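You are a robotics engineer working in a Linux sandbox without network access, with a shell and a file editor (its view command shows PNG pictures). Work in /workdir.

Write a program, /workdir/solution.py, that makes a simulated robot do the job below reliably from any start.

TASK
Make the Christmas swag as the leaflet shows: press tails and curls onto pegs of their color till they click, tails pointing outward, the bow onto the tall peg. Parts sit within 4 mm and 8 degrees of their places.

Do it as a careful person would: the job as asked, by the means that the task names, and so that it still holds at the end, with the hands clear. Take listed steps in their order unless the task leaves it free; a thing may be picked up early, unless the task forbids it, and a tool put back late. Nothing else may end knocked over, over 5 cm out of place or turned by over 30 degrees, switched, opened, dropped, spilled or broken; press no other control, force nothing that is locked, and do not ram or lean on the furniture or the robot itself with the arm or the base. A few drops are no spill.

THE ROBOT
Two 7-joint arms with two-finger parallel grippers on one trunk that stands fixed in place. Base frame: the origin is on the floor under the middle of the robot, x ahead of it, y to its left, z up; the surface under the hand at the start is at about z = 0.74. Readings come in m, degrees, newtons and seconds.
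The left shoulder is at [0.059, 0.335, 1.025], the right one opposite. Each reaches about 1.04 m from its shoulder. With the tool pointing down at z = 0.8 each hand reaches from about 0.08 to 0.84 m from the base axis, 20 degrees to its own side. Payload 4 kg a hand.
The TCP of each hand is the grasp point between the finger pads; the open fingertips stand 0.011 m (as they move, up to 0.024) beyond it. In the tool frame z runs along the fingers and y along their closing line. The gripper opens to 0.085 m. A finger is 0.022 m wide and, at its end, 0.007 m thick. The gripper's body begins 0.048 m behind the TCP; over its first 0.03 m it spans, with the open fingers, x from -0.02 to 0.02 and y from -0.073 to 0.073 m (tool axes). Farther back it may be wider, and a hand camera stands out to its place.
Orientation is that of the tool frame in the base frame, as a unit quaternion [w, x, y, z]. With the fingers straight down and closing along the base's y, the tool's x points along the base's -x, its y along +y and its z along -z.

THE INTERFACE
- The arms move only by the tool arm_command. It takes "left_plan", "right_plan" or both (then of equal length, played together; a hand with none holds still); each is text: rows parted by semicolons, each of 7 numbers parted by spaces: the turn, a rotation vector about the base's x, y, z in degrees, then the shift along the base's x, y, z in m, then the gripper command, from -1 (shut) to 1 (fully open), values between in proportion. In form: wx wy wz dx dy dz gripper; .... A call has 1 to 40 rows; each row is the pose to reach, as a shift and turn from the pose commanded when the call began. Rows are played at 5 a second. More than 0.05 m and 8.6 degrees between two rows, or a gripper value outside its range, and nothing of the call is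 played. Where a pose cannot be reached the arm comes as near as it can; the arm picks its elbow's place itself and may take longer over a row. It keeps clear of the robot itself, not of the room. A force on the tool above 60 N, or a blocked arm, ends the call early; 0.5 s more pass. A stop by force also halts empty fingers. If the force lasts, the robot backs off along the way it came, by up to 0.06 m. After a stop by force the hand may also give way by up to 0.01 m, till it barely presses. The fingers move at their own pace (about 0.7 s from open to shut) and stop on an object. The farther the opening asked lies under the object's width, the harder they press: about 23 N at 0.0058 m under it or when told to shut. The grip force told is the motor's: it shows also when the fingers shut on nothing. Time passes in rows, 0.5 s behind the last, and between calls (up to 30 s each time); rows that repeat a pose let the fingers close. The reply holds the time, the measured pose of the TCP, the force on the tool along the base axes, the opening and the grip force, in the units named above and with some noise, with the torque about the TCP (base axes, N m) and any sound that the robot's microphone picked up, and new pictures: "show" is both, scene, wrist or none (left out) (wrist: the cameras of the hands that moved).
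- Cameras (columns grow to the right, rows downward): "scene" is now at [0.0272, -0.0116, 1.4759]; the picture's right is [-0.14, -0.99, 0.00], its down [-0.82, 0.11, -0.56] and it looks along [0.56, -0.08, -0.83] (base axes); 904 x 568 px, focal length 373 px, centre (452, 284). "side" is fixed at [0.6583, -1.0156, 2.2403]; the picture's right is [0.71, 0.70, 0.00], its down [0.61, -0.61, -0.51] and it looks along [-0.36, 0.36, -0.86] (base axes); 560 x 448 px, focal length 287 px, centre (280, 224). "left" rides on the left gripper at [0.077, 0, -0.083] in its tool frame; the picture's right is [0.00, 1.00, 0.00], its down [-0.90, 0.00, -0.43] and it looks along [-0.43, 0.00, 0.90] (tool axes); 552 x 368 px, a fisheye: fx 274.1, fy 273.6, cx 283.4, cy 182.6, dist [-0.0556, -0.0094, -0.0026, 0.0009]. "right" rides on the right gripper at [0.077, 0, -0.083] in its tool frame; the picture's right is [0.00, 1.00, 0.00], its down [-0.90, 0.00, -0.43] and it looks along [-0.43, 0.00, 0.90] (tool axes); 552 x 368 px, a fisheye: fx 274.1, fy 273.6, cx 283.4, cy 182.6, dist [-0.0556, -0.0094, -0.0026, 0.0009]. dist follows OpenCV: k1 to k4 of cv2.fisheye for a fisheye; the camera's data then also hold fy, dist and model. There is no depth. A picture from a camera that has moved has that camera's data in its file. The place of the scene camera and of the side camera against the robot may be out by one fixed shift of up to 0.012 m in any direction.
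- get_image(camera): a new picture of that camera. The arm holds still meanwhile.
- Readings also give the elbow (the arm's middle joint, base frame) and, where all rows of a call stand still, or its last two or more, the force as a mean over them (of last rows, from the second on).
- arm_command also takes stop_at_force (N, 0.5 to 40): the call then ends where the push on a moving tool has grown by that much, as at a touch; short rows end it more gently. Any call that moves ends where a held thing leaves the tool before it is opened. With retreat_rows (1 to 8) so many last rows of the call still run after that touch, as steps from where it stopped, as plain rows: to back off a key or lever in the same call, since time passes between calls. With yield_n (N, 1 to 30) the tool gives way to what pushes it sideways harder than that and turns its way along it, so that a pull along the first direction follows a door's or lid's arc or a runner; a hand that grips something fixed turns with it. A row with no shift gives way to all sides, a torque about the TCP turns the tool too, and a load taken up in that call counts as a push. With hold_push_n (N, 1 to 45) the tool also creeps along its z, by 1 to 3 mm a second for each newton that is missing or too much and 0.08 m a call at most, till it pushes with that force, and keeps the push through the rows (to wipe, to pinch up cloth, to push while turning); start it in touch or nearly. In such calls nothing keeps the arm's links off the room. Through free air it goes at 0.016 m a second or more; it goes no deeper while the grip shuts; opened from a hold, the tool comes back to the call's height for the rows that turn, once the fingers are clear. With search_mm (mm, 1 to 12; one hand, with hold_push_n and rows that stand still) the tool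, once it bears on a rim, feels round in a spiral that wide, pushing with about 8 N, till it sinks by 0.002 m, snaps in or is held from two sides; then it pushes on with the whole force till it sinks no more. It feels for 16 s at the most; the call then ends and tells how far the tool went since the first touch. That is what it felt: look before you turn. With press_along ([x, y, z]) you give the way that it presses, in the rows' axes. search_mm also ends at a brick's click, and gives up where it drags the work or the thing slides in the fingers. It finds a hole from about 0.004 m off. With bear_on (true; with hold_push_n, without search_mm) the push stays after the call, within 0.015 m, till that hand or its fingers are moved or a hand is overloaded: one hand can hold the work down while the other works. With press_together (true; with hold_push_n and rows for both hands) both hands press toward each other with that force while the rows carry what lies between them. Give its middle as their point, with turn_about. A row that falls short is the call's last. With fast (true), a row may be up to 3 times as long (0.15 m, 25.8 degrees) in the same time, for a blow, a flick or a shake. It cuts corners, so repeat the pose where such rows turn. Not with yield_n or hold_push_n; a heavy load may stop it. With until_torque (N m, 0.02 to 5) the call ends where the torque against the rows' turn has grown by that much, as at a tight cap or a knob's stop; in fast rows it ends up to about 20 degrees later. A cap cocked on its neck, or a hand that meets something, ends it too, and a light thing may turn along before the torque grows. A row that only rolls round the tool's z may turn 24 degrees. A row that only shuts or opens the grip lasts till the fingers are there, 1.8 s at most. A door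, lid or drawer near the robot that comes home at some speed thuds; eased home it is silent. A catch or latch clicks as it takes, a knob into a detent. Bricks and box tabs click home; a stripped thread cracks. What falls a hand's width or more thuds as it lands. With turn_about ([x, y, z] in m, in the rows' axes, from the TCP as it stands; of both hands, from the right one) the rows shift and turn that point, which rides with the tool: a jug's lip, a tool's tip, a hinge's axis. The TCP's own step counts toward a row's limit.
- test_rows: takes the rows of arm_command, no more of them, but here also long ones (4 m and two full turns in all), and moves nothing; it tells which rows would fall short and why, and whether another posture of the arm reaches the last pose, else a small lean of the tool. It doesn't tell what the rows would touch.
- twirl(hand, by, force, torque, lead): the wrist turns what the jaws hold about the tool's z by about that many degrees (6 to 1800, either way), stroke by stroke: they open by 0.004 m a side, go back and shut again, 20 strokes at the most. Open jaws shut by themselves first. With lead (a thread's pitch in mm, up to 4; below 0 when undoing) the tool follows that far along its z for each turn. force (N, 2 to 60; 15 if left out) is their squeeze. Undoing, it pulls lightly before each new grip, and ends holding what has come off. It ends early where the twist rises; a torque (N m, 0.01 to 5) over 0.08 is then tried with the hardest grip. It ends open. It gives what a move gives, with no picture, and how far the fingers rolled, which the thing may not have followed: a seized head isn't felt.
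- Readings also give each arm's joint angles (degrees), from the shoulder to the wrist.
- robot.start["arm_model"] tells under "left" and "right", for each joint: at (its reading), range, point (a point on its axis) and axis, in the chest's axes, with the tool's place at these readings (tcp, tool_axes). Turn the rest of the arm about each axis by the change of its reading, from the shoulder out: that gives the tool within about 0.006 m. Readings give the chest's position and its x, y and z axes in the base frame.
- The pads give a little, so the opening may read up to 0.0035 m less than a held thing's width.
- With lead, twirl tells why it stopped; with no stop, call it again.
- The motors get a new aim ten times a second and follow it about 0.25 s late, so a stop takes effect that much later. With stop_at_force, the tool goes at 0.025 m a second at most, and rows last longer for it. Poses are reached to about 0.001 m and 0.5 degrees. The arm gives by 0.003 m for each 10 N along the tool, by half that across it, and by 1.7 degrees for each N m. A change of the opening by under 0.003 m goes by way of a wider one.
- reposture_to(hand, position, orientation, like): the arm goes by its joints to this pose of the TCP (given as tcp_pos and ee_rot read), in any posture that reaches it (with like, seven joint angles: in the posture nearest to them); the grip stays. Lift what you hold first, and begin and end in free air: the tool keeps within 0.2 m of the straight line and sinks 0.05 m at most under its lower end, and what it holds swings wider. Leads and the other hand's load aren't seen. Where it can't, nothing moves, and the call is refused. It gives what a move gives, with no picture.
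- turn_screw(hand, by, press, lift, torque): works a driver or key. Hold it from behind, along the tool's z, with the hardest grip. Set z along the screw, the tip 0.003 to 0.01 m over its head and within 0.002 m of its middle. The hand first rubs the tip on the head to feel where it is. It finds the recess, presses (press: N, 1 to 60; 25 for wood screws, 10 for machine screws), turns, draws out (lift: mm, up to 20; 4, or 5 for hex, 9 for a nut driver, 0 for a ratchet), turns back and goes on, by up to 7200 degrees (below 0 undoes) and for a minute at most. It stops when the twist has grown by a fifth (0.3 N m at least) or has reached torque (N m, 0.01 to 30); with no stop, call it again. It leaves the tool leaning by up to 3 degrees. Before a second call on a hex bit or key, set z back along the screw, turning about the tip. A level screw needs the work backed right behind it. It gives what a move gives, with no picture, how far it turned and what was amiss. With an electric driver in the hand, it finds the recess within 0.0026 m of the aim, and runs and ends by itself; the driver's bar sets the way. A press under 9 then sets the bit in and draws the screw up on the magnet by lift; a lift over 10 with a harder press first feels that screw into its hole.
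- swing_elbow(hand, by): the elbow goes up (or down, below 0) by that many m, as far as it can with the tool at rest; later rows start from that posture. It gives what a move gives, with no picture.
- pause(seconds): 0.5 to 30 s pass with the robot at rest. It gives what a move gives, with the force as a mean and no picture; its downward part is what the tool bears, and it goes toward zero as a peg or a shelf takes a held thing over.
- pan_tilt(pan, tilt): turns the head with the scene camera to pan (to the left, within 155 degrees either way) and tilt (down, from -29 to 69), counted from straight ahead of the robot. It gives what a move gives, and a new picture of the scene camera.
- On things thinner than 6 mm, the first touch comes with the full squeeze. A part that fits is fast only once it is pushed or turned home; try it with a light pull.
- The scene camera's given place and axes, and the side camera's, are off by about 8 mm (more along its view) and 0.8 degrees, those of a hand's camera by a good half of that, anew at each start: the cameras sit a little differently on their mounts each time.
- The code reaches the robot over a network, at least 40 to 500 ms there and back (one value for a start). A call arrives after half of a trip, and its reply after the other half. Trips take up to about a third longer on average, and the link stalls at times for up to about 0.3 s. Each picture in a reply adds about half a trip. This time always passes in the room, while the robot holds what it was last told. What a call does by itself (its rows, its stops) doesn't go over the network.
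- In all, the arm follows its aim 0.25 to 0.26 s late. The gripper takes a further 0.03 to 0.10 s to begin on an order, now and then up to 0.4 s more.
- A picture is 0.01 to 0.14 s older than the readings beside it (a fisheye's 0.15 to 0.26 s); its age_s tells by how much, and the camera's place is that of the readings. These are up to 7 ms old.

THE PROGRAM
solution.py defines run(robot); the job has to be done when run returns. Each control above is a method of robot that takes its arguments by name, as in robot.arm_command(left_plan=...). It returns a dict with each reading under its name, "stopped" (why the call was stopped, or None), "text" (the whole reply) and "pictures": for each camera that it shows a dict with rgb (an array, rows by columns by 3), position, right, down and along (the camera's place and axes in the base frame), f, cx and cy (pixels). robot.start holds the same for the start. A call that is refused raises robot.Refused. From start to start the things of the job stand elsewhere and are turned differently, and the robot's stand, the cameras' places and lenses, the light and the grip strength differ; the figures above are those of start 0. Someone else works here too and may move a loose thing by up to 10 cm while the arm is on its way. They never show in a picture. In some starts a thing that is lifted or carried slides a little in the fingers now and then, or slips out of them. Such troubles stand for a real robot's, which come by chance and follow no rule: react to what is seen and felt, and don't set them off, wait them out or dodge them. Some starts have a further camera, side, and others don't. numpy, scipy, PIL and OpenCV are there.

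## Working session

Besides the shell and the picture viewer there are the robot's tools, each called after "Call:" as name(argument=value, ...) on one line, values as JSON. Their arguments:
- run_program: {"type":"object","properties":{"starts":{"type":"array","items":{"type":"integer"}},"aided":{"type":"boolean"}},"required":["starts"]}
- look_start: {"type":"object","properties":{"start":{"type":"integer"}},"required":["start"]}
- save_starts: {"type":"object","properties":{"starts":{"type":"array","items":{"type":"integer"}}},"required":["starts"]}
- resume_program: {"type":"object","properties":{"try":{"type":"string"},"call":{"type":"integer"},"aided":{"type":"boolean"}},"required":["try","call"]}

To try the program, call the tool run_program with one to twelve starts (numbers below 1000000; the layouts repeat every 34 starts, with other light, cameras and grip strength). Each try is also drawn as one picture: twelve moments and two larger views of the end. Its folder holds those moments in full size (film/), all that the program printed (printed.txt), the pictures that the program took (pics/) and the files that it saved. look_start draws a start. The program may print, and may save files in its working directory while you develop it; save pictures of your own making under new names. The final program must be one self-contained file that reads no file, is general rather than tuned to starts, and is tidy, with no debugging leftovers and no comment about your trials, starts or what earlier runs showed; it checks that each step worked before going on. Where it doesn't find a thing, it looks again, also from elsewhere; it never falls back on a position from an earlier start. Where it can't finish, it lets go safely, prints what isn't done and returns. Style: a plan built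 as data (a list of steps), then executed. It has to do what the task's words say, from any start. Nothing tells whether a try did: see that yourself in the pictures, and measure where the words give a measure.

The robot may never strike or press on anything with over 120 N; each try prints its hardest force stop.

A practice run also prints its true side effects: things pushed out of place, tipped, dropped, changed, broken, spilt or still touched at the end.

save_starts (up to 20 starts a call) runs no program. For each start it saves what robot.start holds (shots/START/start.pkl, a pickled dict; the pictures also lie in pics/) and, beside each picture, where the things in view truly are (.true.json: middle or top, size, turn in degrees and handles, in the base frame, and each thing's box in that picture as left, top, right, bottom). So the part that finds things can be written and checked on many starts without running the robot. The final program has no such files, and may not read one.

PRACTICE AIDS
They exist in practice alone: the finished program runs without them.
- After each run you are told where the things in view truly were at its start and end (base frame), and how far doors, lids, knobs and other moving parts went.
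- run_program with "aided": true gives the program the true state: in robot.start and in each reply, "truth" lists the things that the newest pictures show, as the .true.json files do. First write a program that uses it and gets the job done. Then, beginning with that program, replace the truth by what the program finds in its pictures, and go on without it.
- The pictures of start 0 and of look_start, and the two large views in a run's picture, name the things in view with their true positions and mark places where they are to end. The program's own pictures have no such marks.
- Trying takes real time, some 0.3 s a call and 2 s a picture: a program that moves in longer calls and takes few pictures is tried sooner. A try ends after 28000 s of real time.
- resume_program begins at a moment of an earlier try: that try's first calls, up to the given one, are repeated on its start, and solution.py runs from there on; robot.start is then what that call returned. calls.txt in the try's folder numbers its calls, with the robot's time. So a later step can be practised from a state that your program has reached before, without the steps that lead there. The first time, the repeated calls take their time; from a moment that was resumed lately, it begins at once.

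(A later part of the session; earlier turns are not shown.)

```bash
cd /workdir && cat src/p3_arms.py; sed -n 1,260p src/p4_world.py
```

```text
# ---------------------------------------------------------------- the arms

DOWN = turn(y=180)
UPPER_ARM, FOREARM, WRIST, LINK_RADIUS = 0.421, 0.314, 0.31, 0.06
WIDEST = 0.085
PARKED_JOINTS = [0, 15, 0, 60, 0, 55, 0]


class Setback(Exception):
    """Something did not go as planned; the text says what."""


def poses_of(stances):
    """A stance is x, y, z, yaw, lean and roll. At zero angles the fingers point down."""
    stances = np.atleast_2d(stances)
    poses = np.tile(np.eye(4), (len(stances), 1, 1))
    poses[:, :3, :3] = Rotation.from_euler("ZYX", stances[:, 3:], degrees=True).as_matrix()
    poses[:, :3, 3] = stances[:, :3]
    return poses @ DOWN


def stances_of(poses):
    poses = np.reshape(poses, (-1, 4, 4)) @ DOWN
    angles = (np.arctan2(poses[:, 1, 0], poses[:, 0, 0]), np.arcsin(np.clip(-poses[:, 2, 0], -1, 1)),
              np.arctan2(poses[:, 2, 1], poses[:, 2, 2]))
    return np.c_[poses[:, :3, 3], np.degrees(angles).T]


def line_through(stances, stride=0.04, swing=7.0):
    """Evenly spaced stances from the first one, which is left out, through all the others."""
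    pieces = []
    for start, end in zip(stances, stances[1:]):
        count = max(np.linalg.norm((end - start)[:3]) / stride, np.linalg.norm((end - start)[3:]) / swing, 1)
        pieces.append(np.linspace(start, end, int(np.ceil(count)) + 1)[1:])
    return np.concatenate(pieces)


class Arm:
    """One arm: where it is, what it can reach and how it is moved."""

    def __init__(self, robot, name):
        self.robot, self.name = robot, name
        self.side = 1 if name == "left" else -1
        self.shoulder = np.add(robot.start["chest position"], robot.start["arm_model"][name]["point"][1])
        self.read(robot.start)
        self.camera = np.linalg.inv(self.tool) @ View(robot.start["pictures"][name]).given
        self.mount = np.eye(4)
        self.asked, self.heard, self.hold = self.opening, "", None
        self.park = np.array([0.7, self.side * 0.38, 1.3, self.side * 180, 50, 0])
        self.spoilt, self.bias = np.empty((0, 6)), np.array([0.0006, 0, 0])

    def read(self, reply, yaw=None):
        """Take in a reply. The hand's yaw is counted nearest to yaw, else as the last joint suggests."""
        w, x, y, z = reply[self.name + "_ee_rot"]
        self.tool = shift(*reply[self.name + "_tcp_pos"])
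        self.tool[:3, :3] = Rotation.from_quat([x, y, z, w]).as_matrix()
        self.opening, self.joints = reply[self.name + "_grip_width"], reply[self.name + "_joint angles"]
        self.elbow = np.array(reply[self.name + "_elbow"])
        self.aim, self.stance = self.tool, stances_of(self.tool)[0]
        if yaw is None:
            yaw = self.stance[3] + self.side * (180 - self.joints[6] - self.twists(self.stance)[0])
        self.stance[3] = yaw + wrapped(self.stance[3] - yaw)

    # What the arm can do.

    def wrists(self, stances):
        poses = poses_of(stances)
        return poses[:, :3, 3] - WRIST * poses[:, :3, 2] - self.shoulder

    def twists(self, stances):
        """How far the hand is turned against the arm; 180 degrees is the middle of its range."""
        wrists = self.wrists(stances)
        return self.side * (np.atleast_2d(stances)[:, 3] - np.degrees(np.arctan2(wrists[:, 1], wrists[:, 0])))

    def in_range(self, stances):
        """The same stances with their yaw counted within the wrist's range."""
        stances = np.array(stances, float, ndmin=2)
        stances[:, 3] += self.side * 360 * np.ceil((5 - self.twists(stances)) / 360)
        return stances

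    def elbows(self, stances, swivel):
        """The elbow from the shoulder, when it is swung outward from its highest place by swivel degrees."""
        wrists = self.wrists(stances)
        reach = np.linalg.norm(wrists, axis=1, keepdims=True)
        along = wrists / reach
        outward = unit(self.side * np.cross([0, 0, 1], along))
        near = (UPPER_ARM ** 2 - FOREARM ** 2 + reach ** 2) / (2 * reach)
        swivel = np.radians(swivel).reshape(-1, 1)
        across = self.side * np.cross(along, outward) * np.cos(swivel) + outward * np.sin(swivel)
        return along * near + across * np.sqrt(np.maximum(UPPER_ARM ** 2 - near ** 2, 0))

    def widest_elbows(self, stances):
        """The arm swings its elbow outward as the hand twists toward the low end of its range."""
        return self.shoulder + self.elbows(stances, np.interp(self.twists(stances), [20, 240], [50, 5]))

    def strain(self, stances, wall):
        """A cost for each stance, infinite where the arm cannot take it or its elbow might meet the wall.

        The elbow has to stay ahead of the shoulder: an upper arm that passes the upright winds up the shoulder.
        Likewise a hand that stands in line with the forearm, or above that line, tends to wind up the wrist.
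        """
        wrists, twists, lean = self.wrists(stances), self.twists(stances), np.atleast_2d(stances)[:, 4]
        reach = np.linalg.norm(wrists, axis=1)
        elbows = self.elbows(stances, 0)
        fingers = poses_of(stances)[:, :3, 2]
        bend = angle_between(wrists - elbows, fingers)
        droop = (np.cross(unit(wrists - elbows), fingers) * unit(np.cross([0, 0, 1], wrists))).sum(1)
        ahead = (elbows[:, :2] * unit(wrists[:, :2])).sum(1)
        across = np.linalg.norm((wrists + (0, 2 * self.shoulder[1], 0))[:, :2], axis=1)
        cost = (np.interp(twists, [0, 40, 100, 260, 320, 365], [6, 1, 0, 0, 0.5, 5])
                + np.interp(reach, [0.25, 0.29, 0.7, 0.727], [1.5, 0, 0, 1])
                + np.interp(ahead, [0.05, 0.11], [1.5, 0])
                + np.interp(droop, [-0.6, 0, 0.35], [3, 2, 0])
                + np.interp(lean, [-60, -20, 0, 20, 60], [8, 1.2, 0, 0.6, 4]))
        possible = ((reach > 0.252) & (reach < 0.727) & (bend < 110) & (ahead > 0.05) & (across > 0.26)
                    & (abs(twists - 183) < 182) & (abs(lean) < 66)
                    & (self.widest_elbows(stances)[:, 1] < wall - LINK_RADIUS - 0.015))
        return np.where(possible, cost, np.inf)

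    @property
    def wound_up(self):
        """Whether the joints have left the posture that all this reckons with."""
        return abs(self.joints[4]) > 95 or self.joints[1] < -5 or abs(self.joints[6]) > 165

    # Moving it.

    def play(self, stances, **options):
        """Play stances as the rows of one call. True if they ran to their end, False at a touch."""
        poses, gripper = poses_of(stances), min(2 * self.asked / WIDEST - 1, 1)
        turns = Rotation.from_matrix(poses[:, :3, :3] @ self.aim[:3, :3].T).as_rotvec(degrees=True)
        rows = np.c_[turns, poses[:, :3, 3] - self.aim[:3, 3], np.full(len(poses), gripper)]
        plan = "; ".join(" ".join(f"{value:.5f}" for value in row) for row in rows)
        self.reply = self.robot.arm_command(**{self.name + "_plan": plan}, **options)
        self.read(self.reply, (stances[0][3] + stances[-1][3]) / 2)
        self.heard += str(self.reply.get("heard", ""))
        stopped = self.reply["stopped"]
        if self.hold and ("left the tool" in str(stopped) or self.opening < 0.5 * self.hold.width):
            lost, self.hold = self.hold, None
            raise Setback(f"the {lost.name} slipped out of the fingers")
        if stopped and "as much as was asked" not in stopped:
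            raise Setback(stopped)
        short = re.search(r"out of reach\D*(\d+)", self.reply["text"])
        if short and not stopped:
            self.aim = poses[min(int(short[1]), len(poses)) - 1]
            raise Setback(f"the {self.name} arm fell short")
        return not stopped

    def follow(self, stances):
        for first in range(0, len(stances), 12):
            self.play(stances[first:first + 12])
        return True

    def roam(self, stances, wary=False):
        """Follow a long way with an eye on the elbow. If wary, leave off and return False once the arm has wound up."""
        for first in range(0, len(stances), 10):
            if wary and self.wound_up:
                return False
            if self.side > 0 and self.elbow[1] > self.widest_elbows(self.stance)[0, 1] + 0.02:
                self.raise_elbow()
            self.play(stances[first:first + 10])
        return True

    def straight(self, pose, stride=0.02, touch=None):
        """Go straight to a pose near by; with touch, only until the push has grown by that many N."""
        goal = stances_of(pose)[0]
        goal[3] = self.stance[3] + wrapped(goal[3] - self.stance[3])
        stances = line_through([self.stance, goal], stride)
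        if touch is None:
            return self.follow(stances)
        return all(self.play(stances[first:first + 36], stop_at_force=touch) for first in range(0, len(stances), 36))

    def fingers(self, opening):
        self.asked = min(opening, WIDEST)
        self.play([self.stance] * 4)

    def weight(self):
        self.play([self.stance] * 8)
        return -self.reply[self.name + "_mean force"][2]

    def hidden(self):
        return [box_points(box, 0.01) for box in hand_boxes(self.opening)]

    def outlook(self):
        """The hand's camera in tool axes, with the hand and its load masked."""
        view = View(self.robot.start["pictures"][self.name])
        view.pose = self.camera @ self.mount
        return view.without(self.hidden() + ([self.hold.bulk] if self.hold else []))

    def picture(self):
        self.play([self.stance] * 2, show="wrist")
        view = View(self.reply["pictures"][self.name])
        view.tool = view.given @ np.linalg.inv(self.camera)
        view.hidden = [carry(view.tool, points) for points in self.hidden()]
        return view

    def raise_elbow(self):
        with suppress(self.robot.Refused):
            self.read(self.robot.swing_elbow(hand=self.name, by=0.15), self.stance[3])

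    def unwind(self):
        """Go by the joints to the easy posture in which the arm waits, high over its side of the table."""
        pose = poses_of(self.park)[0]
        x, y, z, w = Rotation.from_matrix(pose[:3, :3]).as_quat().tolist()
        for attempt, place in enumerate([(0.5, 0.25, 1.08), (0.5, 0.1, 1.1), (0.6, 0.3, 1.15)]):
            yaw = self.side * 180 if attempt else self.stance[3]
            with suppress(Setback):
                self.roam(line_through([self.stance, np.r_[np.multiply(place, (1, self.side, 1)), yaw, 0, 0]]))
            with suppress(self.robot.Refused):
                return self.read(self.robot.reposture_to(hand=self.name, position=pose[:3, 3].tolist(),
                                                         orientation=[w, x, y, z], like=PARKED_JOINTS))
            self.raise_elbow()
        raise Setback(f"the {self.name} arm does not find its easy posture")
# ---------------------------------------------------------------- parts and ways to grip them

# A grip's pose is that of the tool in the part's axes. The fingers come at it opened by spread more than its width;
# where the part tapers, they may close by so much less than that width.
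Grip = namedtuple("Grip", "pose width spread cost taper", defaults=[0.0])
Kind = namedtuple("Kind", [
    "bulk", "middle", "radius",
    "size",      # how high it may stand when it has fallen
    "turns",     # the turns about its axis with which it may sit on a peg
    "least",     # the lowest score at which it counts as seen
    "plain",     # the score from which a single close look tells how it lies
    "grips",
    "rescues",   # further grips, just good enough to lift it out of a tight place
    "rests",     # the attitudes in which it lies on a bare table, upright first
    "tumbles",   # attitudes in which it may lean on other things
    "rightings"  # tilts from which it falls upright when it is let go
])


def toward(z, yaw, lean, back, aside=0.0):
    """The tool, pointing at this height on a part's axis, with the TCP back from there and aside along its x."""
    return shift(z=z) @ turn(z=yaw) @ turn(y=lean) @ shift(aside, 0, back) @ DOWN


def end_to_end(length, back, spread, bearings):
    """Grips from the side that close along a part's axis."""
    return [Grip(toward(length / 2, yaw, 90, back) @ turn(z=roll), length, spread, 4.0)
            for yaw in bearings for roll in (90, -90)]


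def socket_grip(lean, yaw, spread, skew=0, raised=0.0, ahead=0.0):
    """Across a tail's socket from above, with the pads just short of the ribbon.

    A yaw of 180 puts the hand's camera on the ribbon's side, from where it sees the tail slide.
    Pads that close farther ahead, on the root of the ribbon, wedge the tail along till they reach the socket.
    """
    pose = shift(ahead + 0.003) @ toward(0.028, skew, lean, raised + 0.005 + 0.00026 * max(0, -lean), -0.011)
    cost = (180 - yaw) / 45 + np.interp(lean, [-40, -20, -10, 0, 40], [8, 1, 0, 0, 1]) + abs(skew) / 8
    return Grip(pose @ turn(z=yaw), 0.016, spread, cost + 200 * (raised + ahead))


def tail_grips():
    """Across the socket's tube: from above, or from behind and below."""
    above = [socket_grip(lean, yaw, 0.024) for lean in range(-40, 41, 10) for yaw in (0, 180)]
    below = [Grip(toward(0.012, 0, lean, 0.0145) @ turn(z=yaw), 0.016, 0.024, 1.0)
             for lean in (*range(-210, -120, 15), *range(-120, -89, 5)) for yaw in (0, 180)]
    return above + below


def tail_rescues():
    ways = grid(range(-60, 46, 15), (0, 180))
    narrow = [socket_grip(*way, 0.01, skew, raised)
              for way in ways for skew in range(-30, 31, 15) for raised in (0, 0.007, 0.014)]
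    wedging = [socket_grip(*way, 2 * ahead + 0.02, raised=raised, ahead=ahead)
               for way in ways for ahead in (0.015, 0.024) for raised in (0, 0.007)]
    below = [Grip(toward(0.012, yaw, lean, back) @ turn(z=roll), 0.016, 0.01, 1 + 100 * back)
             for yaw in range(-60, 61, 30) for lean in range(-210, -74, 15) for back in (0.0145, 0.02)
             for roll in (0, 180)]
    return narrow + wedging + below + end_to_end(0.034, 0.0145, 0.014, range(45, 316, 15))


def curl_grips():
    """Round the rolls: at their top, or at their middle from the side. Between other curls, with the fingertips."""
    full = [Grip(toward(np.interp(abs(lean), [0, 45, 75], [0.072, 0.06, 0.052]), yaw, lean,
                        np.interp(abs(lean), [15, 75], [0, 0.006])), 0.052, 0.014, abs(wrapped(yaw, 90)) / 150)
            for lean in range(-120, 121, 15) for yaw in range(0, 360, 15)]
    return full + [Grip(toward(0.083, yaw, 0, 0), 0.052, 0.014, 1.5) for yaw in range(0, 360, 15)]


def curl_rescues():
    return [Grip(toward(z, yaw, lean, back), 0.052, 0.008, 1 + 100 * back, taper=0.016)
            for z in (0.026, 0.04, 0.055, 0.07) for back in (0.008, 0.016)
            for yaw in range(0, 360, 15) for lean in range(-165, 181, 15)
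            if 0.016 < z + (back - 0.015) * np.cos(np.radians(lean)) < 0.074 and (abs(lean) > 45 or z > 0.06)
            and (abs(lean) < 135 or z < 0.03)] + end_to_end(0.078, 0.016, 0.007, range(0, 360, 15))


def bow_grips(leans, spread):
    """By the topmost loop, along it or across it."""
    return [Grip(toward(0.083, yaw, lean, 0.015 + 0.00015 * abs(lean)), 0.022 if yaw % 180 else 0.030, spread,
                 0.5 if yaw % 180 else 0.0) for lean in leans for yaw in range(0, 360, 90)]


def tipped(tilts, sides):
    return [turn(y=angle) @ turn(z=side) for angle in tilts for side in sides]


TAIL = Kind(TAIL_BULK, (0.043, 0, 0.02), 0.062, 0.1, (0,), 0.6, 0.8, tail_grips(), tail_rescues(),
            [np.eye(4), turn(y=169)], tipped((40, 90, 135), range(0, 360, 45)), (0, 40, 50, 58))
CURL = Kind(CURL_BULK, (0, 0, 0.045), 0.03, 0.08, (0, 90, 180, 270), 0.55, 0.75, curl_grips(), curl_rescues(),
            [np.eye(4), turn(y=90)], tipped((30, 60, 90, 120, 150, 180), (0, 45, 135)), (0,))
BOW = Kind(BOW_BULK, (0, 0, 0.05), 0.077, 0.125, (0,), 0.55, 0.82, bow_grips(range(-40, 41, 10), 0.022),
           bow_grips(range(-60, 61, 10), 0.012), [np.eye(4)], tipped((25, 50), range(0, 360, 45)), (0,))
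KINDS = {"dotted tail": TAIL, "striped tail": TAIL, "jute curl": CURL, "red curl": CURL, "bow": BOW}
PIN_GRIPS = [Grip(toward(0.027, yaw, 0, 0), 0.005, 0.015, 0.0) for yaw in (-90, 90)]


def laid(kind, attitude):
    """The pose in which a part, turned so, touches the level of the origin and has its middle above it."""
    return shift(*-carry(attitude, kind.middle)[:2], -carry(attitude, kind.bulk)[:, 2].min()) @ attitude


def rests_of(kind, pose):
    """The attitudes in which a part at this pose can be laid down; a curl may lie on any of its sides."""
    spin = turn(z=np.degrees(np.arctan2(pose[2, 1], -pose[2, 0])) if kind is CURL else 0)
    return kind.rests[:1] + [rest @ spin for rest in kind.rests[1:]]


@dataclass(eq=False)
class Part:
    """A loose part; slant and score belong to the picture that gave its pose."""
    name: str
    pose: np.ndarray
    slant: float = 90.0
    score: float = 0.0

    @property
    def kind(self):
        return KINDS[self.name]

    @property
    def middle(self):
        return carry(self.pose, self.kind.middle)

    @property
    def bulk(self):
        return carry(self.pose, self.kind.bulk)

    @property
    def sure(self):
        return self.score > self.kind.least + 0.15

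    def overlaps(self, other):
        return np.linalg.norm((self.middle - other.middle)[:2]) < 0.6 * (self.kind.radius + other.kind.radius)

    def coincides(self, other):
        return np.linalg.norm(self.middle - other.middle) < 0.025


@dataclass
class Hold:
    """A part in the fingers: its pose in tool axes and how it looked when it was gripped."""
    name: str
    pose: np.ndarray
    width: float
    imprint: list = None

    @property
    def bulk(self):
        return carry(self.pose, KINDS[self.name].bulk[::7])

    def learn(self, view):
        """Take the first look at the part in the fingers, whose pads have centred and aligned its axis.

        Where the part's look says too little about how it sits, later pictures are compared with this one.
        """
        axis = self.pose[:3, 2]
        if abs(axis[1]) < 0.7:
            self.pose = turn(*np.degrees(np.cross(axis, unit(axis * (1, 0, 1))))) @ self.pose
            self.pose[1, 3] = 0
        kind, pose = KINDS[self.name], view.tool @ self.pose
        if kind is BOW or kind is TAIL and self.pose[0, 0] > 0.5 and self.pose[2, 2] < -0.5:
            self.follow(view)
        else:
            self.imprint = [Template(self.name, pose, view, blur, margin=0.0).as_seen(pose) for blur in (0.003, 0.0009)]

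    def template(self, view, pose, blur):
        if not self.imprint:
            return Template(self.name, view.tool @ pose, view, blur, margin=0.0)
        template = self.imprint[blur < 0.003]
        template.view = view
        return template

    def refined(self, view, pose, blurs):
        """The pose near this one that fits the view best, with its score."""
        for blur in blurs:
            template, slid = self.template(view, pose, blur), in_fingers(pose)
            pose = slid(align([template], lambda values: view.tool @ slid(values), [1, 1, 0.3, 0.3]))
        return pose, template.scores(view.tool @ pose[None])[0][0]

    def follow(self, view):
        """Find how the part sits in the fingers by now. False if it cannot be made out."""
        turned = np.array([self.pose @ turn(z=angle) for angle in range(-30, 31, 2)])
        scores = self.template(view, self.pose, 0.0009).scores(view.tool @ turned)[0]
        pose, score = max(self.refined(view, self.pose, (0.004, 0.002, 0.0009)),
                          self.refined(view, turned[scores.argmax()], (0.0009,)), key=lambda fit: fit[1])
        if score > max(0.45, scores[len(turned) // 2] + 0.02):
            self.pose = pose
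        return max(score, scores[len(turned) // 2]) > 0.45


@lru_cache(None)
def hand_bulk(opening, closing=False):
    """The hand as points in tool axes; if it is closing, with the space between its pads."""
    boxes = hand_boxes(opening)
    gap = [(*boxes[0][:2], -opening / 2, opening / 2, *boxes[0][4:])] if closing else []
    return np.concatenate([box_points(box, 0.005) for box in boxes + gap]
                          + [box_points(box, 0.011) for box in WRIST_BOXES])


class Terrain:
    """The height of all that stands on or by the table, widened by each of a few margins. Hands travel above level."""
    CELL, CORNER, SHAPE = 0.002, np.array([-0.1, -1.1]), np.array([650, 1100])
    MARGINS = np.array([0.002, 0.004, 0.008, 0.014, 0.024])

    def __init__(self, points, table, level=CARRY_Z):
        self.level = level
        self.heights = np.full(self.SHAPE, TABLE_Z, np.float32)
        np.maximum.at(self.heights.ravel(), self.cells(points), np.float32(points[:, 2]))
        self.wall = table[1, 1] + WALL_GAP
        back, left = np.unravel_index(self.cells(table[1] + WALL_GAP - 0.008), self.SHAPE)
        self.heights[back:], self.heights[:, left:] = 2, 2
        layers = [self.heights]
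        for size in 2 * np.int32(np.round(np.diff(self.MARGINS, prepend=0) / self.CELL)) + 1:
            layers.append(cv2.dilate(layers[-1], cv2.getStructuringElement(cv2.MORPH_ELLIPSE, (size, size))))
        self.widened = [layer.ravel() for layer in layers[1:]]

    def cells(self, points):
        rows, columns = (np.int32((points[..., k] - self.CORNER[k]) / self.CELL).clip(0, self.SHAPE[k] - 1)
                         for k in (0, 1))
        return rows * self.SHAPE[1] + columns

    def under(self, poses, bulk):
        """The cells under the bulk's points at each pose, and the heights of these points."""
        points = (np.float32(poses[:, :3, :3]) @ np.float32(bulk.T) + np.float32(poses[:, :3, 3:])).swapaxes(1, 2)
        return self.cells(points), points[..., 2]

    def intrusion(self, poses, bulk):
        """For each pose, the summed depth of those points of the bulk that lie inside something."""
        cells, heights = self.under(poses, bulk)
        return np.maximum(self.heights.ravel()[cells] - heights, 0).sum(1)

    def room(self, poses, bulk, above=0.004):
        """For each pose, the widest margin that the bulk keeps to all sides while it stays above everything."""
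        cells, heights = self.under(poses, bulk)
        floors = heights - above
        close = np.nonzero(self.widened[-1][cells] >= floors)
        room = np.full(len(poses), self.MARGINS[-1])
        for narrower, layer in zip([*self.MARGINS[-2::-1], 0], self.widened[::-1]):
            room[close[0][layer[cells[close]] >= floors[close]]] = narrower
        return room

    def hides(self, eye, points):
        along = points[:, None] + np.linspace(0.03, 0.7, 30)[:, None] * (eye - points)[:, None]
        return (self.heights.ravel()[self.cells(along)] > along[..., 2] + 0.012).any(1)


# ---------------------------------------------------------------- what is where

def gap_between(points, others):
    """How near two clouds of points come to each other, seen from above."""
    return cKDTree(others[:, :2]).query(points[:, :2])[0].min()


class Scene:
    """The table, the leaflet, the frame with its filled pegs and the loose parts, as last seen."""

    def __init__(self, table, leaflet, frame):
        self.table, self.leaflet, self.frame, self.first_frame = table, leaflet, frame, frame
        self.filled, self.loose, self.lost_at, self.bare_frame = (), [], None, look_of((), 0.0025)
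```

```bash
cd /workdir && sed -n 260,630p src/p4_world.py
```

```text
        self.filled, self.loose, self.lost_at, self.bare_frame = (), [], None, look_of((), 0.0025)
        self.finders = [Finder(name, laid(kind, rest)) for name, kind in KINDS.items() for rest in kind.rests]

    def seat(self, peg):
        return self.frame @ seat_of(peg)

    def part_on(self, peg):
        return Part(PART_FOR[peg.colour], self.seat(peg))

    def seated(self):
        return [self.part_on(peg) for peg in self.filled]

    def free_pegs(self):
        return [peg for peg in PEGS if peg not in self.filled]

    def fill(self, peg):
        self.filled += (peg,)
        self.loose = [part for part in self.loose if self.peg_for(part)]

    def peg_for(self, part):
        return next((peg for peg in self.free_pegs() if PART_FOR[peg.colour] == part.name), None)

    def terrain(self, *without):
        """All obstacles but the given parts and pegs."""
        bulks = [carry(self.leaflet, LEAFLET_BULK), carry(self.frame, FRAME_BULK)]
        bulks += [part.bulk for part in self.loose + self.seated() if part not in without]
        bulks += [carry(self.frame @ shift(peg.x, peg.y), look_of(peg.colour, 0.0013)[:, :3])
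                  for peg in self.free_pegs() if peg not in without]
        return Terrain(np.concatenate(bulks), self.table, self.level())

    def level(self):
        """The height that clears all parts, also a lost one that may have come to lie on top of those on the frame."""
        tops = [part.bulk[:, 2].max() for part in self.loose]
        if self.lost_at is not None:
            heap = max([TABLE_Z] + [part.bulk[:, 2].max() for part in self.seated()])
            tops += [heap + KINDS[name].size for name in self.shortage()]
        return max([CARRY_Z] + [top + 0.02 for top in tops])

    def on_frame(self, part):
        """Whether the part's lowest points are over the frame."""
        low = part.bulk[part.bulk[:, 2] < part.bulk[:, 2].min() + 0.004]
        return gap_between(low, carry(self.frame, FRAME_BULK[::5])) < 0.003

    def behind_leaflet(self, part):
        depth, across, _ = carry(np.linalg.inv(self.leaflet), part.middle)
        return depth > 0.07 and abs(across) < 0.215

    def stands_free(self, part):
        return (part.sure and tilt(part.pose) < 1 and abs(part.pose[2, 3] - TABLE_Z) < 0.001 and not self.on_frame(part)
                and all(gap_between(part.bulk[::9], other.bulk[::9]) > 0.002 for other in self.seated()))

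    def blockers(self, peg):
        """The loose parts that lie on the frame or leave no room for the peg's part and the fingers."""
        seat = self.part_on(peg)
        return [part for part in self.loose if self.on_frame(part) or gap_between(part.bulk[::9], seat.bulk[::9]) < 0.008
                or gap_between(part.bulk[::9], seat.pose[None, :3, 3]) < 0.045]

    def crowding(self, least):
        """How far the frame has to come toward the robot till the parts on it keep this far from the leaflet."""
        terrain, ways = Terrain(carry(self.leaflet, LEAFLET_BULK), self.table), span(0, 0.12, 0.003)
        bulk = np.concatenate([self.part_on(peg).bulk[::9] for peg in self.free_pegs()])
        return ways[np.argmax(terrain.room(np.array([shift(-way) for way in ways]), bulk) >= least)]

    def free_spots(self, kind, terrain):
        """Places with room for a part, clear of all seats and well inside the table's edges, the roomiest first."""
        free = np.zeros(terrain.SHAPE, np.uint8)
        rows, columns = np.unravel_index(terrain.cells(self.table + [[0.07, 0.06], [0, 0]]), terrain.SHAPE)
        free[rows[0]:rows[1], columns[0]:columns[1]] = 1
        free[terrain.heights > TABLE_Z + 0.002] = 0
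        for peg in self.free_pegs():
            seat = self.part_on(peg)
            free.ravel()[terrain.cells(np.concatenate([seat.bulk, carry(seat.pose, PEG_ROOM)]))] = 0
        room, spots = cv2.distanceTransform(free, cv2.DIST_L2, 5) * terrain.CELL, []
        while len(spots) < 20 and room.max() > kind.radius + 0.015:
            cell = np.unravel_index(room.argmax(), room.shape)
            spots.append(shift(*terrain.CORNER + np.multiply(cell, terrain.CELL), TABLE_Z))
            cv2.circle(room, (int(cell[1]), int(cell[0])), 45, 0, -1)
        return spots

    def learn_frame(self, views):
        """Take the colours of the bare frame from pictures of it."""
        flat = frame_outline(0.0025, 0.012)
        own = np.c_[flat, np.full(len(flat), 0.005)]
        points, colours = carry(self.frame, own), []
        for view in views:
            pixels = view.project(points)
            poor = ~view.seen(pixels) | (view.slant(points) > 55)
            colours.append(np.ma.array(view.lookup(view.rgb, pixels), mask=np.repeat(poor, 3)))
        self.bare_frame = np.c_[own, np.ma.median(np.ma.stack(colours), 0).filled(0.7)]

    def backed(self, view, parts=()):
        """The view, with the leaflet masked, against the frame, the parts that it bears and the given loose ones."""
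        view = view.without([carry(self.leaflet, tile) for tile in LEAFLET_TILES])
        looks = [placed(look_of(part.name, 0.0025), part.pose) for part in [*self.seated(), *parts]]
        return view.against(np.concatenate([placed(self.bare_frame, self.frame), *looks]), self.table)

    @staticmethod
    def sighting(name, pose, views, blurs=(0.004, 0.002), free=False):
        pose, score, share = settle(name, pose, views, blurs, free=free)
        part = Part(name, pose, score=score if share > 0.6 else 0.0)
        part.slant = views[0].slant(part.middle)
        return part

    @staticmethod
    def in_view(part, view):
        return view.slant(part.middle) < 40 and view.seen(view.project(part.bulk[::50])).mean() > 0.85

    def observe(self, view):
        """Bring the list of loose parts up to date with one picture."""
        backed = self.backed(view)
        checked = [part for part in self.loose if self.in_view(part, backed)]
        for part in checked:
            seen = self.sighting(part.name, part.pose, [backed])
            if seen.score < part.kind.least - 0.15:
                self.loose.remove(part)
            elif seen.slant <= part.slant or apart(seen.pose, part.pose) > 0.008 or not seen.sure:
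                part.pose, part.slant, part.score = seen.pose, seen.slant, seen.score
        sure = [part for part in checked if part.sure and part in self.loose]
        backed, needed = self.backed(view, sure), {PART_FOR[peg.colour] for peg in self.free_pegs()}
        sightings = [self.sighting(finder.name, pose, [backed]) for finder in self.finders if finder.name in needed
                     for pose in finder.candidates(backed, view.eye, self.table, 0.35)[:6]
                     if self.in_view(Part(finder.name, pose), backed)]
        for seen in sorted(sightings, key=lambda part: -part.score):
            self.enter(seen, sure)

    def enter(self, seen, apart_from, allowance=0.0):
        """Put a sighting in the place of what was known there, if it is better; it may touch the parts named."""
        rivals = [part for part in self.loose if part.coincides(seen) or part.overlaps(seen) and part not in apart_from]
        if (seen.score > max([seen.kind.least - allowance] + [part.score for part in rivals])
                and not any(seen.coincides(part) for part in self.seated()) and not self.behind_leaflet(seen)):
            self.loose = [part for part in self.loose if part not in rivals] + [seen]

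    def oddities(self, view, least):
        """The places in view whose colour nothing known explains, the oddest first."""
        backed, offsets = self.backed(view, self.loose), span(-0.2, 0.2, 0.005)
        places = grid(view.eye[0] + offsets, view.eye[1] + offsets, [TABLE_Z + 0.025]).reshape(len(offsets), -1, 3)
        pixels, blur = view.project(places), 0.008 * view.focal[0] / (view.eye[2] - TABLE_Z)
        shown, odd = (view.lookup(one.feature_image(blur), pixels) * (0.5, 1, 1) for one in (view, backed))
        odd = np.linalg.norm(odd, axis=-1) - 0.5 * np.linalg.norm(shown - odd, axis=-1)
        odd *= backed.seen(pixels) & (view.slant(places) < 33)
        peaks = (odd == ndimage.maximum_filter(odd, 21)) & (odd > least)
        return list(places[peaks][np.argsort(-odd[peaks])])

    def guesses(self, name, point, floor, views):
        """Rough poses of a part that lies at about this height near point, from the first view, with their scores."""
        kind = KINDS[name]
        for attitude in kind.rests + kind.tumbles:
            finder = Finder(name, shift(z=floor) @ laid(kind, attitude), size=80)
            parts = [Part(name, pose) for pose in finder.candidates(views[0], point, self.table, 0.2)]
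            for part in [part for part in parts if np.hypot(*(part.middle - point)[:2]) < 0.075 + floor / 3][:2]:
                sight = views[0].eye - part.middle
                raised = np.array([shift(*sight * height / sight[2]) @ part.pose
                                   for height in span(-floor / 3, 0.06 - floor / 3, 0.01)])
                scores = sum(Template(name, raised[3], view, 0.005).scores(raised)[0] for view in views)
                scores -= [4 * self.sunk(Part(name, pose)) for pose in raised]
                yield Part(name, raised[scores.argmax()], score=scores.max())

    def sunk(self, part):
        """The share of a part that would be inside the curls on the frame."""
        points = carry(part.pose, look_of(part.name, 0.0025)[::3, :3])
        inside = np.zeros(len(points), bool)
        for curl in [other for other in self.seated() if other.kind is CURL]:
            offsets = points - curl.pose[:3, 3]
            inside |= (np.hypot(offsets[:, 0], offsets[:, 1]) < 0.021) & (offsets[:, 2] < 0.068)
        return inside.mean()

    def identify(self, names, point, views):
        """The part near point that explains the views best, however it lies, or None. The first view is from above."""
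        views = [self.backed(view, self.certain()) for view in views]
        beneath = [part for part in self.seated() + self.loose if np.hypot(*(part.middle - point)[:2]) < 0.12]
        floors = (0, 0.08) if any(part.kind is not TAIL for part in beneath) else (0,)
        guesses = [guess for name in names for floor in floors for guess in self.guesses(name, point, floor, views)]
        leaning = [self.sighting(guess.name, guess.pose, views, (0.005, 0.003, 0.002), free=True)
                   for guess in sorted(guesses, key=lambda guess: -guess.score)[:6]]
        resting = [self.sighting(finder.name, pose, views) for finder in self.finders if finder.name in names
                   for pose in finder.candidates(views[0], point, self.table, 0.2)[:8]
                   if np.hypot(*(Part(finder.name, pose).middle - point)[:2]) < 0.075]
        resting = [part for part in resting if not self.on_frame(part)]
        return max([part for part in resting + leaning if self.sunk(part) < 0.08], default=None,
                   key=lambda part: part.score + 0.04 * (part in resting))

    def admit(self, identified):
        if identified:
            self.enter(identified, self.certain(), 0.1)

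    def certain(self):
        return [part for part in self.loose if part.sure]

    def refine(self, part, view):
        """Fit a part that stands free exactly to a close view of it."""
        view = self.backed(view, [other for other in self.loose if other is not part])
        if part.kind is CURL:
            part.pose = max((part.pose @ turn(z=angle) for angle in range(0, 180, 15)),
                            key=lambda pose: Template(part.name, pose, view, 0.003).scores(pose[None])[0][0])
        part.pose = settle(part.name, part.pose, [view], (0.002, 0.0012))[0]

    def named(self, name):
        return [part for part in self.loose if part.name == name]

    def successor(self, part):
        """The loose part of the same name that is now where this one was, or None."""
        near = [other for other in self.named(part.name) if apart(shift(*other.middle), shift(*part.middle)) < 0.05]
        return min(near, key=lambda other: np.linalg.norm(other.middle - part.middle), default=None)

    def shortage(self):
        """The names of the parts that are still needed but not known."""
        needed = Counter(PART_FOR[peg.colour] for peg in self.free_pegs())
        return needed - Counter(part.name for part in self.loose)

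    def pegs_in(self, view):
        """The pegs that this view should show, bare or by a tail's cap, and where it does (None if it does not)."""
        terrain, rim = self.terrain(*PEGS), lathe([(0.014, DISC_Z), (0.014, DISC_Z + 0.001)], 0.006)
        places = {}
        for peg in PEGS:
            capped = peg in self.filled and self.part_on(peg).kind is TAIL
            if capped or peg not in self.filled and peg.colour != "tall":
                pose = self.frame @ shift(peg.x, peg.y) @ turn(z=peg.heading)
                outline = carry(pose, rim + (0, 0, 0.034 * capped))
                if (view.slant(pose[:3, 3]) < 48 and view.seen(view.project(outline)).all()
                        and not terrain.hides(view.eye, outline).any()):
                    places[peg] = locate_peg(view, peg.colour + " cap" * capped, pose)
        return places

    def follow_frame(self, view, focus):
        """Fit the frame to the pegs in view, the bare ones near the focus peg (if any) above all.

        True if the pegs are about where they were, False if not, None if too few are in view to tell.
        """
        places = self.pegs_in(view)
        seen = {peg: place for peg, place in places.items() if place is not None}
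        if focus not in seen and len(seen) < 2 and len(places) < 3:
            return None
        if len(seen) < 0.5 * len(places):
            return False
        own, moved = np.array([(peg.x, peg.y, 0) for peg in seen]), on_table(self.frame)
        doubt = np.array([[0.0004 + 0.0006 * (peg in self.filled)
                           + 0.003 * (np.hypot(peg.x - focus.x, peg.y - focus.y) if focus else 0.2)] for peg in seen])

        def misfit(values):
            return np.r_[((carry(moved(values), own) - list(seen.values())) / doubt).ravel(), values[2]]

        self.frame = moved(least_squares(misfit, np.zeros(3), loss="soft_l1").x)
        return True


# ---------------------------------------------------------------- planning

RELEASE = 0.007
Transfer = namedtuple("Transfer", "cost arm grip goal")
NO_TRANSFER = Transfer(np.inf, None, None, None)


def cost_of(transfer):
    return transfer.cost


def load_of(arm):
    """The hand and what it holds, as points in tool axes."""
    hand = hand_bulk(round(max(arm.opening, arm.asked), 3))
    return hand if arm.hold is None else np.concatenate([hand, arm.hold.bulk])


def lifted(stances, load, level):
    """The stances, raised as far as it takes to bring the load over this level."""
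    stances = np.array(stances, float, ndmin=2)
    stances[:, 2] += np.maximum(0, level - stances[:, 2] - (poses_of(stances)[:, 2, :3] @ load.T).min(1))
    return stances


class Access:
    """What it costs an arm to take each of the grips on a part at one pose, to pick it up or to let it go.

    The room round the hand is costly to check, so it is added to a grip's cost only on demand.
    """

    def __init__(self, arm, grips, pose, terrain, picking=False, surcharge=0.0):
        self.arm, self.grips, self.pose, self.terrain, self.picking = arm, grips, pose, terrain, picking
        self.hands = pose @ np.array([grip.pose for grip in grips])
        self.widths = np.array([grip.width + (grip.spread if picking else RELEASE) for grip in grips])
        stances = arm.in_range(stances_of(self.hands))
        self.yaws, self.checked = stances[:, 3], np.zeros(len(grips), bool)
        lift = terrain.level + 0.005 - pose[2, 3]
        strain = np.maximum(*(arm.strain(stances + (0, 0, z, 0, 0, 0), terrain.wall) for z in (0, lift)))
        self.costs = (surcharge + strain + np.where(abs(stances[:, 5]) > 40, np.inf, abs(stances[:, 5]) / 30)
                      + 3 * (abs(stances[:, None] - arm.spoilt) < (0.01, 0.01, 0.01, 20, 8, 8)).all(2).sum(1))
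        if picking:
            self.costs += [grip.cost for grip in grips]

    def check(self, indices=None, daring=False):
        """Add the cost of the room round the hand. If daring, the fingers may graze things, at a price."""
        indices = np.arange(len(self.grips)) if indices is None else indices
        indices = indices[~self.checked[indices] & np.isfinite(self.costs[indices])]
        for width in set(self.widths[indices]):
            some, bulk = indices[self.widths[indices] == width], hand_bulk(width, self.picking)
            room = self.terrain.room(self.hands[some], bulk)
            grazing = 7 + 100 * self.terrain.intrusion(self.hands[some], bulk) if daring else np.inf
            self.costs[some] += np.where(room > 0, np.interp(room, self.terrain.MARGINS, [4, 2, 0.8, 0.3, 0]), grazing)
        self.checked[indices] = True
        return self

    def cheapest(self):
        return Transfer(self.costs.min(), self.arm, self.grips[self.costs.argmin()], self.pose)


def best_transfer(picks, goals):
    """The cheapest way in which one arm, with one grip, serves one of the picks and one of the goals."""
    best = NO_TRANSFER
    for pick in picks:
        for goal in [goal for goal in goals if goal.arm is pick.arm]:
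            while True:
                totals = pick.costs + goal.costs + abs(pick.yaws - goal.yaws) / 400
                order = np.argsort(totals)[:12]
                order = order[totals[order] < best.cost]
                if not len(order):
                    break
                if pick.checked[order[0]] and goal.checked[order[0]]:
                    best = Transfer(totals[order[0]], pick.arm, pick.grips[order[0]], goal.pose)
                    break
                pick.check(order)
                goal.check(order)
    return best


def find_route(arm, goal, terrain):
    """Stances that lead from where the arm is to goal, over everything: straight if may be, else by a hub.

    None if there is no such way.
    """
    load = load_of(arm)
    start, end = lifted([arm.stance, goal], load, terrain.level)
    ways = [[start, end]]
    for x, y in grid([0.38, 0.48, 0.58], arm.side * span(-0.1, 0.5, 0.1)):
        hubs = [(x, y, 0.9, yaw, 0, 0) for yaw in np.linspace(start[3], end[3], 3)]
        first, middle, last = lifted(hubs, load, terrain.level)
        ways += [[start, middle, end], [start, first, last, end]]
    least = min(0.014, *terrain.room(poses_of([start, end]), load, 0.012))
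    for route in sorted((lifted(line_through(way), load, terrain.level) for way in ways), key=len):
        if (np.isfinite(arm.strain(route[:-1], terrain.wall)).all()
                and terrain.room(poses_of(route), load, 0.012).min() >= least):
            return line_through([arm.stance, start, *route, goal], 0.046, 7.8)
    return None


def find_viewpoint(arm, point, radius, terrain, near, height=0.24, slant=0, bearing=None):
    """A stance like near from which the hand's camera sees a ball of this radius at about this slant and bearing."""
    load, outlook = load_of(arm), arm.outlook()
    offsets = span(-0.18, 0.18, 0.03)
    choices = grid(point[0] + offsets, point[1] + offsets, [max(TABLE_Z, point[2] - 0.05) + height],
                   near[3] + np.array([0, 25, -25, 60, -60, 120, -120, 180]), [near[4], 0, 13, 26, 40], [0])
    choices[:, :3] -= poses_of(choices)[:, :3, :3] @ arm.camera[:3, 3]
    choices = arm.in_range(choices)
    costs = arm.strain(choices, terrain.wall) / 2 + abs(choices - near)[:, 3:5].sum(1) / 80
    choices, costs = lifted(choices[np.isfinite(costs)], load[::5], terrain.level), costs[np.isfinite(costs)]
    poses = poses_of(choices)
    lines = point - (poses @ arm.camera)[:, :3, 3]
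    pixels = outlook.project(((point - poses[:, :3, 3])[:, None] @ poses[:, :3, :3])[:, 0])
    leeway = outlook.lookup(cv2.distanceTransform(np.uint8(outlook.clear), cv2.DIST_L2, 5), pixels)
    costs += np.maximum(0, outlook.focal[0] * radius / np.linalg.norm(lines, axis=1) + 14 - leeway) / 6
    if bearing is None:
        costs += abs(angle_between(lines, np.array([0, 0, -1])) - slant) / 8
    else:
        costs += angle_between(lines, -(turn(z=bearing) @ turn(y=slant))[:3, 2]) / 6
    for index in np.argsort(costs)[:400]:
        if np.isfinite(arm.strain(choices[index], terrain.wall)[0]) and terrain.room(poses[[index]], load, 0.012) >= 0.014:
            return choices[index]
    raise Setback(f"no viewpoint for the {arm.name} hand")
```

```bash
cd /workdir && ls runs/021_start45 runs/021_start45/pics 2>/dev/null | head -20; cat src/dev.py
```

```text
runs/021_start45:
calls.txt
dev.txt
film.png
log.pkl
printed.txt
solution.py


# ================================================================ development add-on
import sys, pickle, time, traceback, inspect
LOG, TAGS, OUT = [], [], open("dev.txt", "w")
BEGAN, REAL = time.time(), 4800
LAST = {"clock": 0, "n": 0}


def say(*words):
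    OUT.write("%6.1f #%d " % (LAST["clock"], LAST["n"]) + " ".join(str(w) for w in words) + "\n")
    OUT.flush()


class Stop(BaseException):
    pass


class Spy:
    def __init__(self, robot):
        self._r, self.start, self.Refused = robot, robot.start, robot.Refused
        LOG.append({"n": 0, "tags": (), **{k: v for k, v in robot.start.items() if k != "pictures"}})

    def __getattr__(self, name):
        def call(**kw):
            t0 = time.time()
            try:
                reply = getattr(self._r, name)(**kw)
            except self._r.Refused as e:
                say("REFUSED", name, str(e)[:200], str(kw)[:200])
                LAST["refused"] = LAST.get("refused", 0) + 1
                if LAST["refused"] > 3:
                    raise Stop()
                raise
            LAST["n"] += 1
            if time.time() - BEGAN > REAL:
                raise Stop()
            LAST["clock"] = reply.get("clock", LAST["clock"])
            entry = {k: v for k, v in reply.items() if k != "pictures"}
            entry.update(real=time.time() - BEGAN, took=time.time() - t0, cpu=time.process_time(), n=LAST["n"], call=name, kw=kw, tags=tuple(TAGS),
                         cams={c: {k: v for k, v in p.items() if k != "rgb"} for c, p in (reply.get("pictures") or {}).items()})
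            LOG.append(entry)
            if name in ("swing_elbow", "reposture_to"):
                say("  ", name, kw["hand"], LOG[-2][kw["hand"] + "_joint angles"], reply[kw["hand"] + "_joint angles"])
            if reply.get("stopped") and "as much as" not in reply["stopped"] or "out of reach" in reply["text"] or reply.get("heard") not in (None, "snap"):
                say("!!", name, reply.get("stopped"), reply.get("heard"), [l for l in reply["text"].split("\n") if "reach" in l])
            return reply
        return call


def pose_text(T):
    return "(%.4f %.4f %.4f y%.1f t%.0f)" % (*T[:3, 3], heading(T), tilt(T))


def traced(cls, name, after=None):
    plain = getattr(cls, name)

    def wrapper(self, *a, **k):
        TAGS.append(name)
        try:
            result = plain(self, *a, **k)
        finally:
            TAGS.pop()
        if after:
            after(self, result, *a)
        return result
    setattr(cls, name, wrapper)


def after_picture(job, view, arm):
    s = job.scene
    LOG[-1]["state"] = dict(arm=arm.name, mount=arm.mount.copy(), tool=view.tool, table=s.table.copy(), frame=s.frame.copy(),
                            leaflet=s.leaflet.copy(), filled=[tuple(p) for p in s.filled], opening=arm.opening,
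                            loose=[(p.name, p.pose.copy(), p.slant, p.score) for p in s.loose],
                            hold=arm.hold and (arm.hold.name, arm.hold.pose.copy(), arm.hold.width))


def part_text(p):
    return "%s%s s%.2f" % (p.name[:3], pose_text(p.pose), p.score)


def after_choose(job, result, part, peg):
    t, direct = result
    if not t.arm:
        return say("  choose NONE", part_text(part))
    a, b = t.arm.in_range(stances_of(np.array([part.pose @ t.grip.pose, t.goal @ t.grip.pose])))
    say("  choose", t.arm.name[0], part_text(part), "c%.1f" % t.cost,
        "tw", t.arm.twists(np.array([a, b])).round(), "ln", a[4].round(), b[4].round(),
        "" if direct else "STAGE " + pose_text(t.goal))


def after_identify(job, result, arm, names, point):
    say("  identify", [n[:3] for n in names], np.round(point[:2], 3), result and part_text(result), "lv%.2f" % job.scene.level())


def after_check(job, result, arm, view, peg=None):
    if peg or result is False:
        say("  frame", result, pose_text(job.scene.frame), arm.hold and pose_text(LAST["grip"] @ arm.hold.pose))


_pick_up = Job.pick_up


def pick_up(job, part, t):
    if "rescue" in TAGS:
        say("  RESCUE", t.arm.name[0], "c%.1f" % t.cost, "w%.0f+%.0f" % (1000 * t.grip.width, 1000 * t.grip.spread), np.round(1000 * t.grip.pose[:3, 3]).astype(int), np.round(stances_of(t.grip.pose)[0, 3:]).astype(int))
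    return _pick_up(job, part, t)


Job.pick_up = pick_up


def after_pick(job, result, part, t):
    LAST.update(grip=t.grip.pose)
    say("  held w%.4f" % t.arm.opening, pose_text(t.grip.pose @ t.arm.hold.pose))


traced(Arm, 'weight', lambda arm, r: say('  weight', r))
for _n, _a in dict(picture=after_picture, choose=after_choose, identify=after_identify, check_frame=after_check, pick_up=after_pick,
                   calibrate=lambda j, r, arm: say("calibrated", arm.name, (arm.mount[:3, 3] * 1000).round(1), Rotation.from_matrix(arm.mount[:3, :3]).as_rotvec(degrees=True).round(2), pose_text(j.scene.frame)),
                   measure_table=lambda j, r: say("table", j.scene.table.ravel(), "leaflet", pose_text(j.scene.leaflet)),
                   find_scene=lambda j, r: say("scene", j.scene.table.ravel(), pose_text(j.scene.frame)),
                   take_stock=lambda j, r: say("stock", len(j.scene.loose), "short", dict(j.scene.shortage())),
                   seek_frame=lambda j, r: say("  sought", pose_text(j.scene.frame)),
                   press_on=lambda j, r, arm, peg, seat: say("  SNAP", len(j.scene.filled), "touches", sum("press_on" in e["tags"] and e["kw"].get("stop_at_force") == 6 for e in LOG[LAST.get("mark", 0):])),
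                   examine=lambda j, r, *a: r or say("  gone"), rescue=None, put_aside=None, make_room=lambda j, r: say("room", j.scene.crowding(0.004), pose_text(j.scene.frame)),
                   measure_leaflet=lambda j, r: say("leaflet", pose_text(j.scene.leaflet), "head", pose_text(j.head_error)),
                   set_down=lambda j, r, *a: say("  set down", part_text(j.scene.loose[-1]) if "put_aside" in TAGS else ""), sight_peg=None, look_at=None, park=None, rise=None,
                   regroup=None, push_home=None, let_go=None, search=None, travel=None, mount=None).items():
    traced(Job, _n, _a)

_carry_out = Job.carry_out


def carry_out(self, step):
    say("STEP", step.what)
    LAST["mark"] = len(LOG)
    LAST["job"] = self
    if len(self.scene.filled if self.scene else ()) >= LIMIT and "press" in step.what:
        raise Stop()
    return _carry_out(self, step)


Job.carry_out = carry_out
_setback = Setback.__init__


def setback(self, text):
    say("SETBACK", text)
    LAST["setbacks"] = LAST.get("setbacks", 0) + 1
    if LAST["setbacks"] > 24:
        raise Stop()
    _setback(self, text)


Setback.__init__ = setback
_run, _print = run, print


def print(*a):
    say("PRINT", *a)
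    error = sys.exc_info()[1]
    if error and not isinstance(error, Setback):
        say("ERROR", traceback.format_exc())


def run(robot):
    began = time.time()
    try:
        _run(Spy(robot))
    except Stop:
        say("STOPPED")
    except Exception:
        say("CRASH", traceback.format_exc())
        _print("CRASH", traceback.format_exc()[-400:])
    finally:
        pickle.dump(LOG, open("log.pkl", "wb"))
        text = open("dev.txt").read()
        _print("snaps", text.count("SNAP"), "setbacks", text.count("SETBACK"), "clock", LAST["clock"], "real", round(time.time() - began), "cpu", round(time.process_time()))
```

```bash
cd /workdir && cat d.sh; ./d.sh 021_45 170 270 | cut -c1-220
```

```text
#!/bin/bash
# d.sh RUN_START from to
grep -v PRINT /workdir/runs/${1/_/_start}/dev.txt | awk -v a=$2 -v b=$3 '{n=substr($2,2)+0; if(n>=a&&n<=b)print}' | sed -E 's/^ *[0-9.]+ //; s/0.7400 //g; s/ +/ /g; s/[()'"'"',]//g' | cut -c1-${4:-130}
#173 SNAP 3 touches 1
#173 STEP press a dotted tail onto the green peg at +0.105 -0.059
#177 choose NONE dot0.2875 0.5629 y-111.2 t0 s0.90
#177 RESCUE l c8.6 w16+10 [-7 5 33] [150 0 0]
#182 SETBACK the fingers met something by the dotted tail
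#186 choose NONE dot0.2786 0.5588 y-109.8 t0 s0.90
#186 RESCUE l c11.2 w16+10 [-7 5 47] [150 0 0]
#194 held w0.0157 0.0029 0.0000 -0.0027 y0.1 t1
#203 set down dot0.3895 0.4920 0.7396 y-0.1 t1 s0.00
#205 choose l dot0.3898 0.4919 y-0.0 t0 s0.93 c1.0 tw [154. 68.] ln -0.0 -0.0 
#212 held w0.0162 -0.0001 0.0000 -0.0006 y-0.2 t0
#216 frame True 0.4499 -0.0828 y-89.4 t0 -0.0001 0.0000 -0.0006 y-0.2 t0
#218 frame True 0.4499 -0.0826 y-89.4 t0 -0.0001 0.0000 -0.0006 y-0.2 t0
#224 SNAP 4 touches 1
#224 STEP press a striped tail onto the white peg at -0.220 +0.000
#230 choose r str0.2854 -0.6141 y9.1 t0 s0.95 c0.2 tw [119. 139.] ln -0.0 -0.0 
#237 held w0.0158 0.0020 0.0000 -0.0002 y1.5 t0
#241 frame True 0.4486 -0.0825 y-89.7 t0 0.0015 0.0000 -0.0006 y5.1 t1
#242 SETBACK the striped tail met something above its peg
#246 !! arm_command stopped in row 7 right hand: the arm was blocked hand on something outside; the commanded pose is now the meas
#246 SETBACK stopped in row 7 right hand: the arm was blocked hand on something outside; the commanded pose is now the measured on
#250 !! arm_command stopped in row 7 right hand: the arm was blocked hand on something outside; the commanded pose is now the meas
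#250 SETBACK stopped in row 7 right hand: the arm was blocked hand on something outside; the commanded pose is now the measured on
#254 !! arm_command stopped in row 7 right hand: the arm was blocked hand on something outside; the commanded pose is now the meas
#254 SETBACK stopped in row 7 right hand: the arm was blocked hand on something outside; the commanded pose is now the measured on
#261 set down str0.3458 0.2544 0.7681 y45.2 t0 s0.00
```

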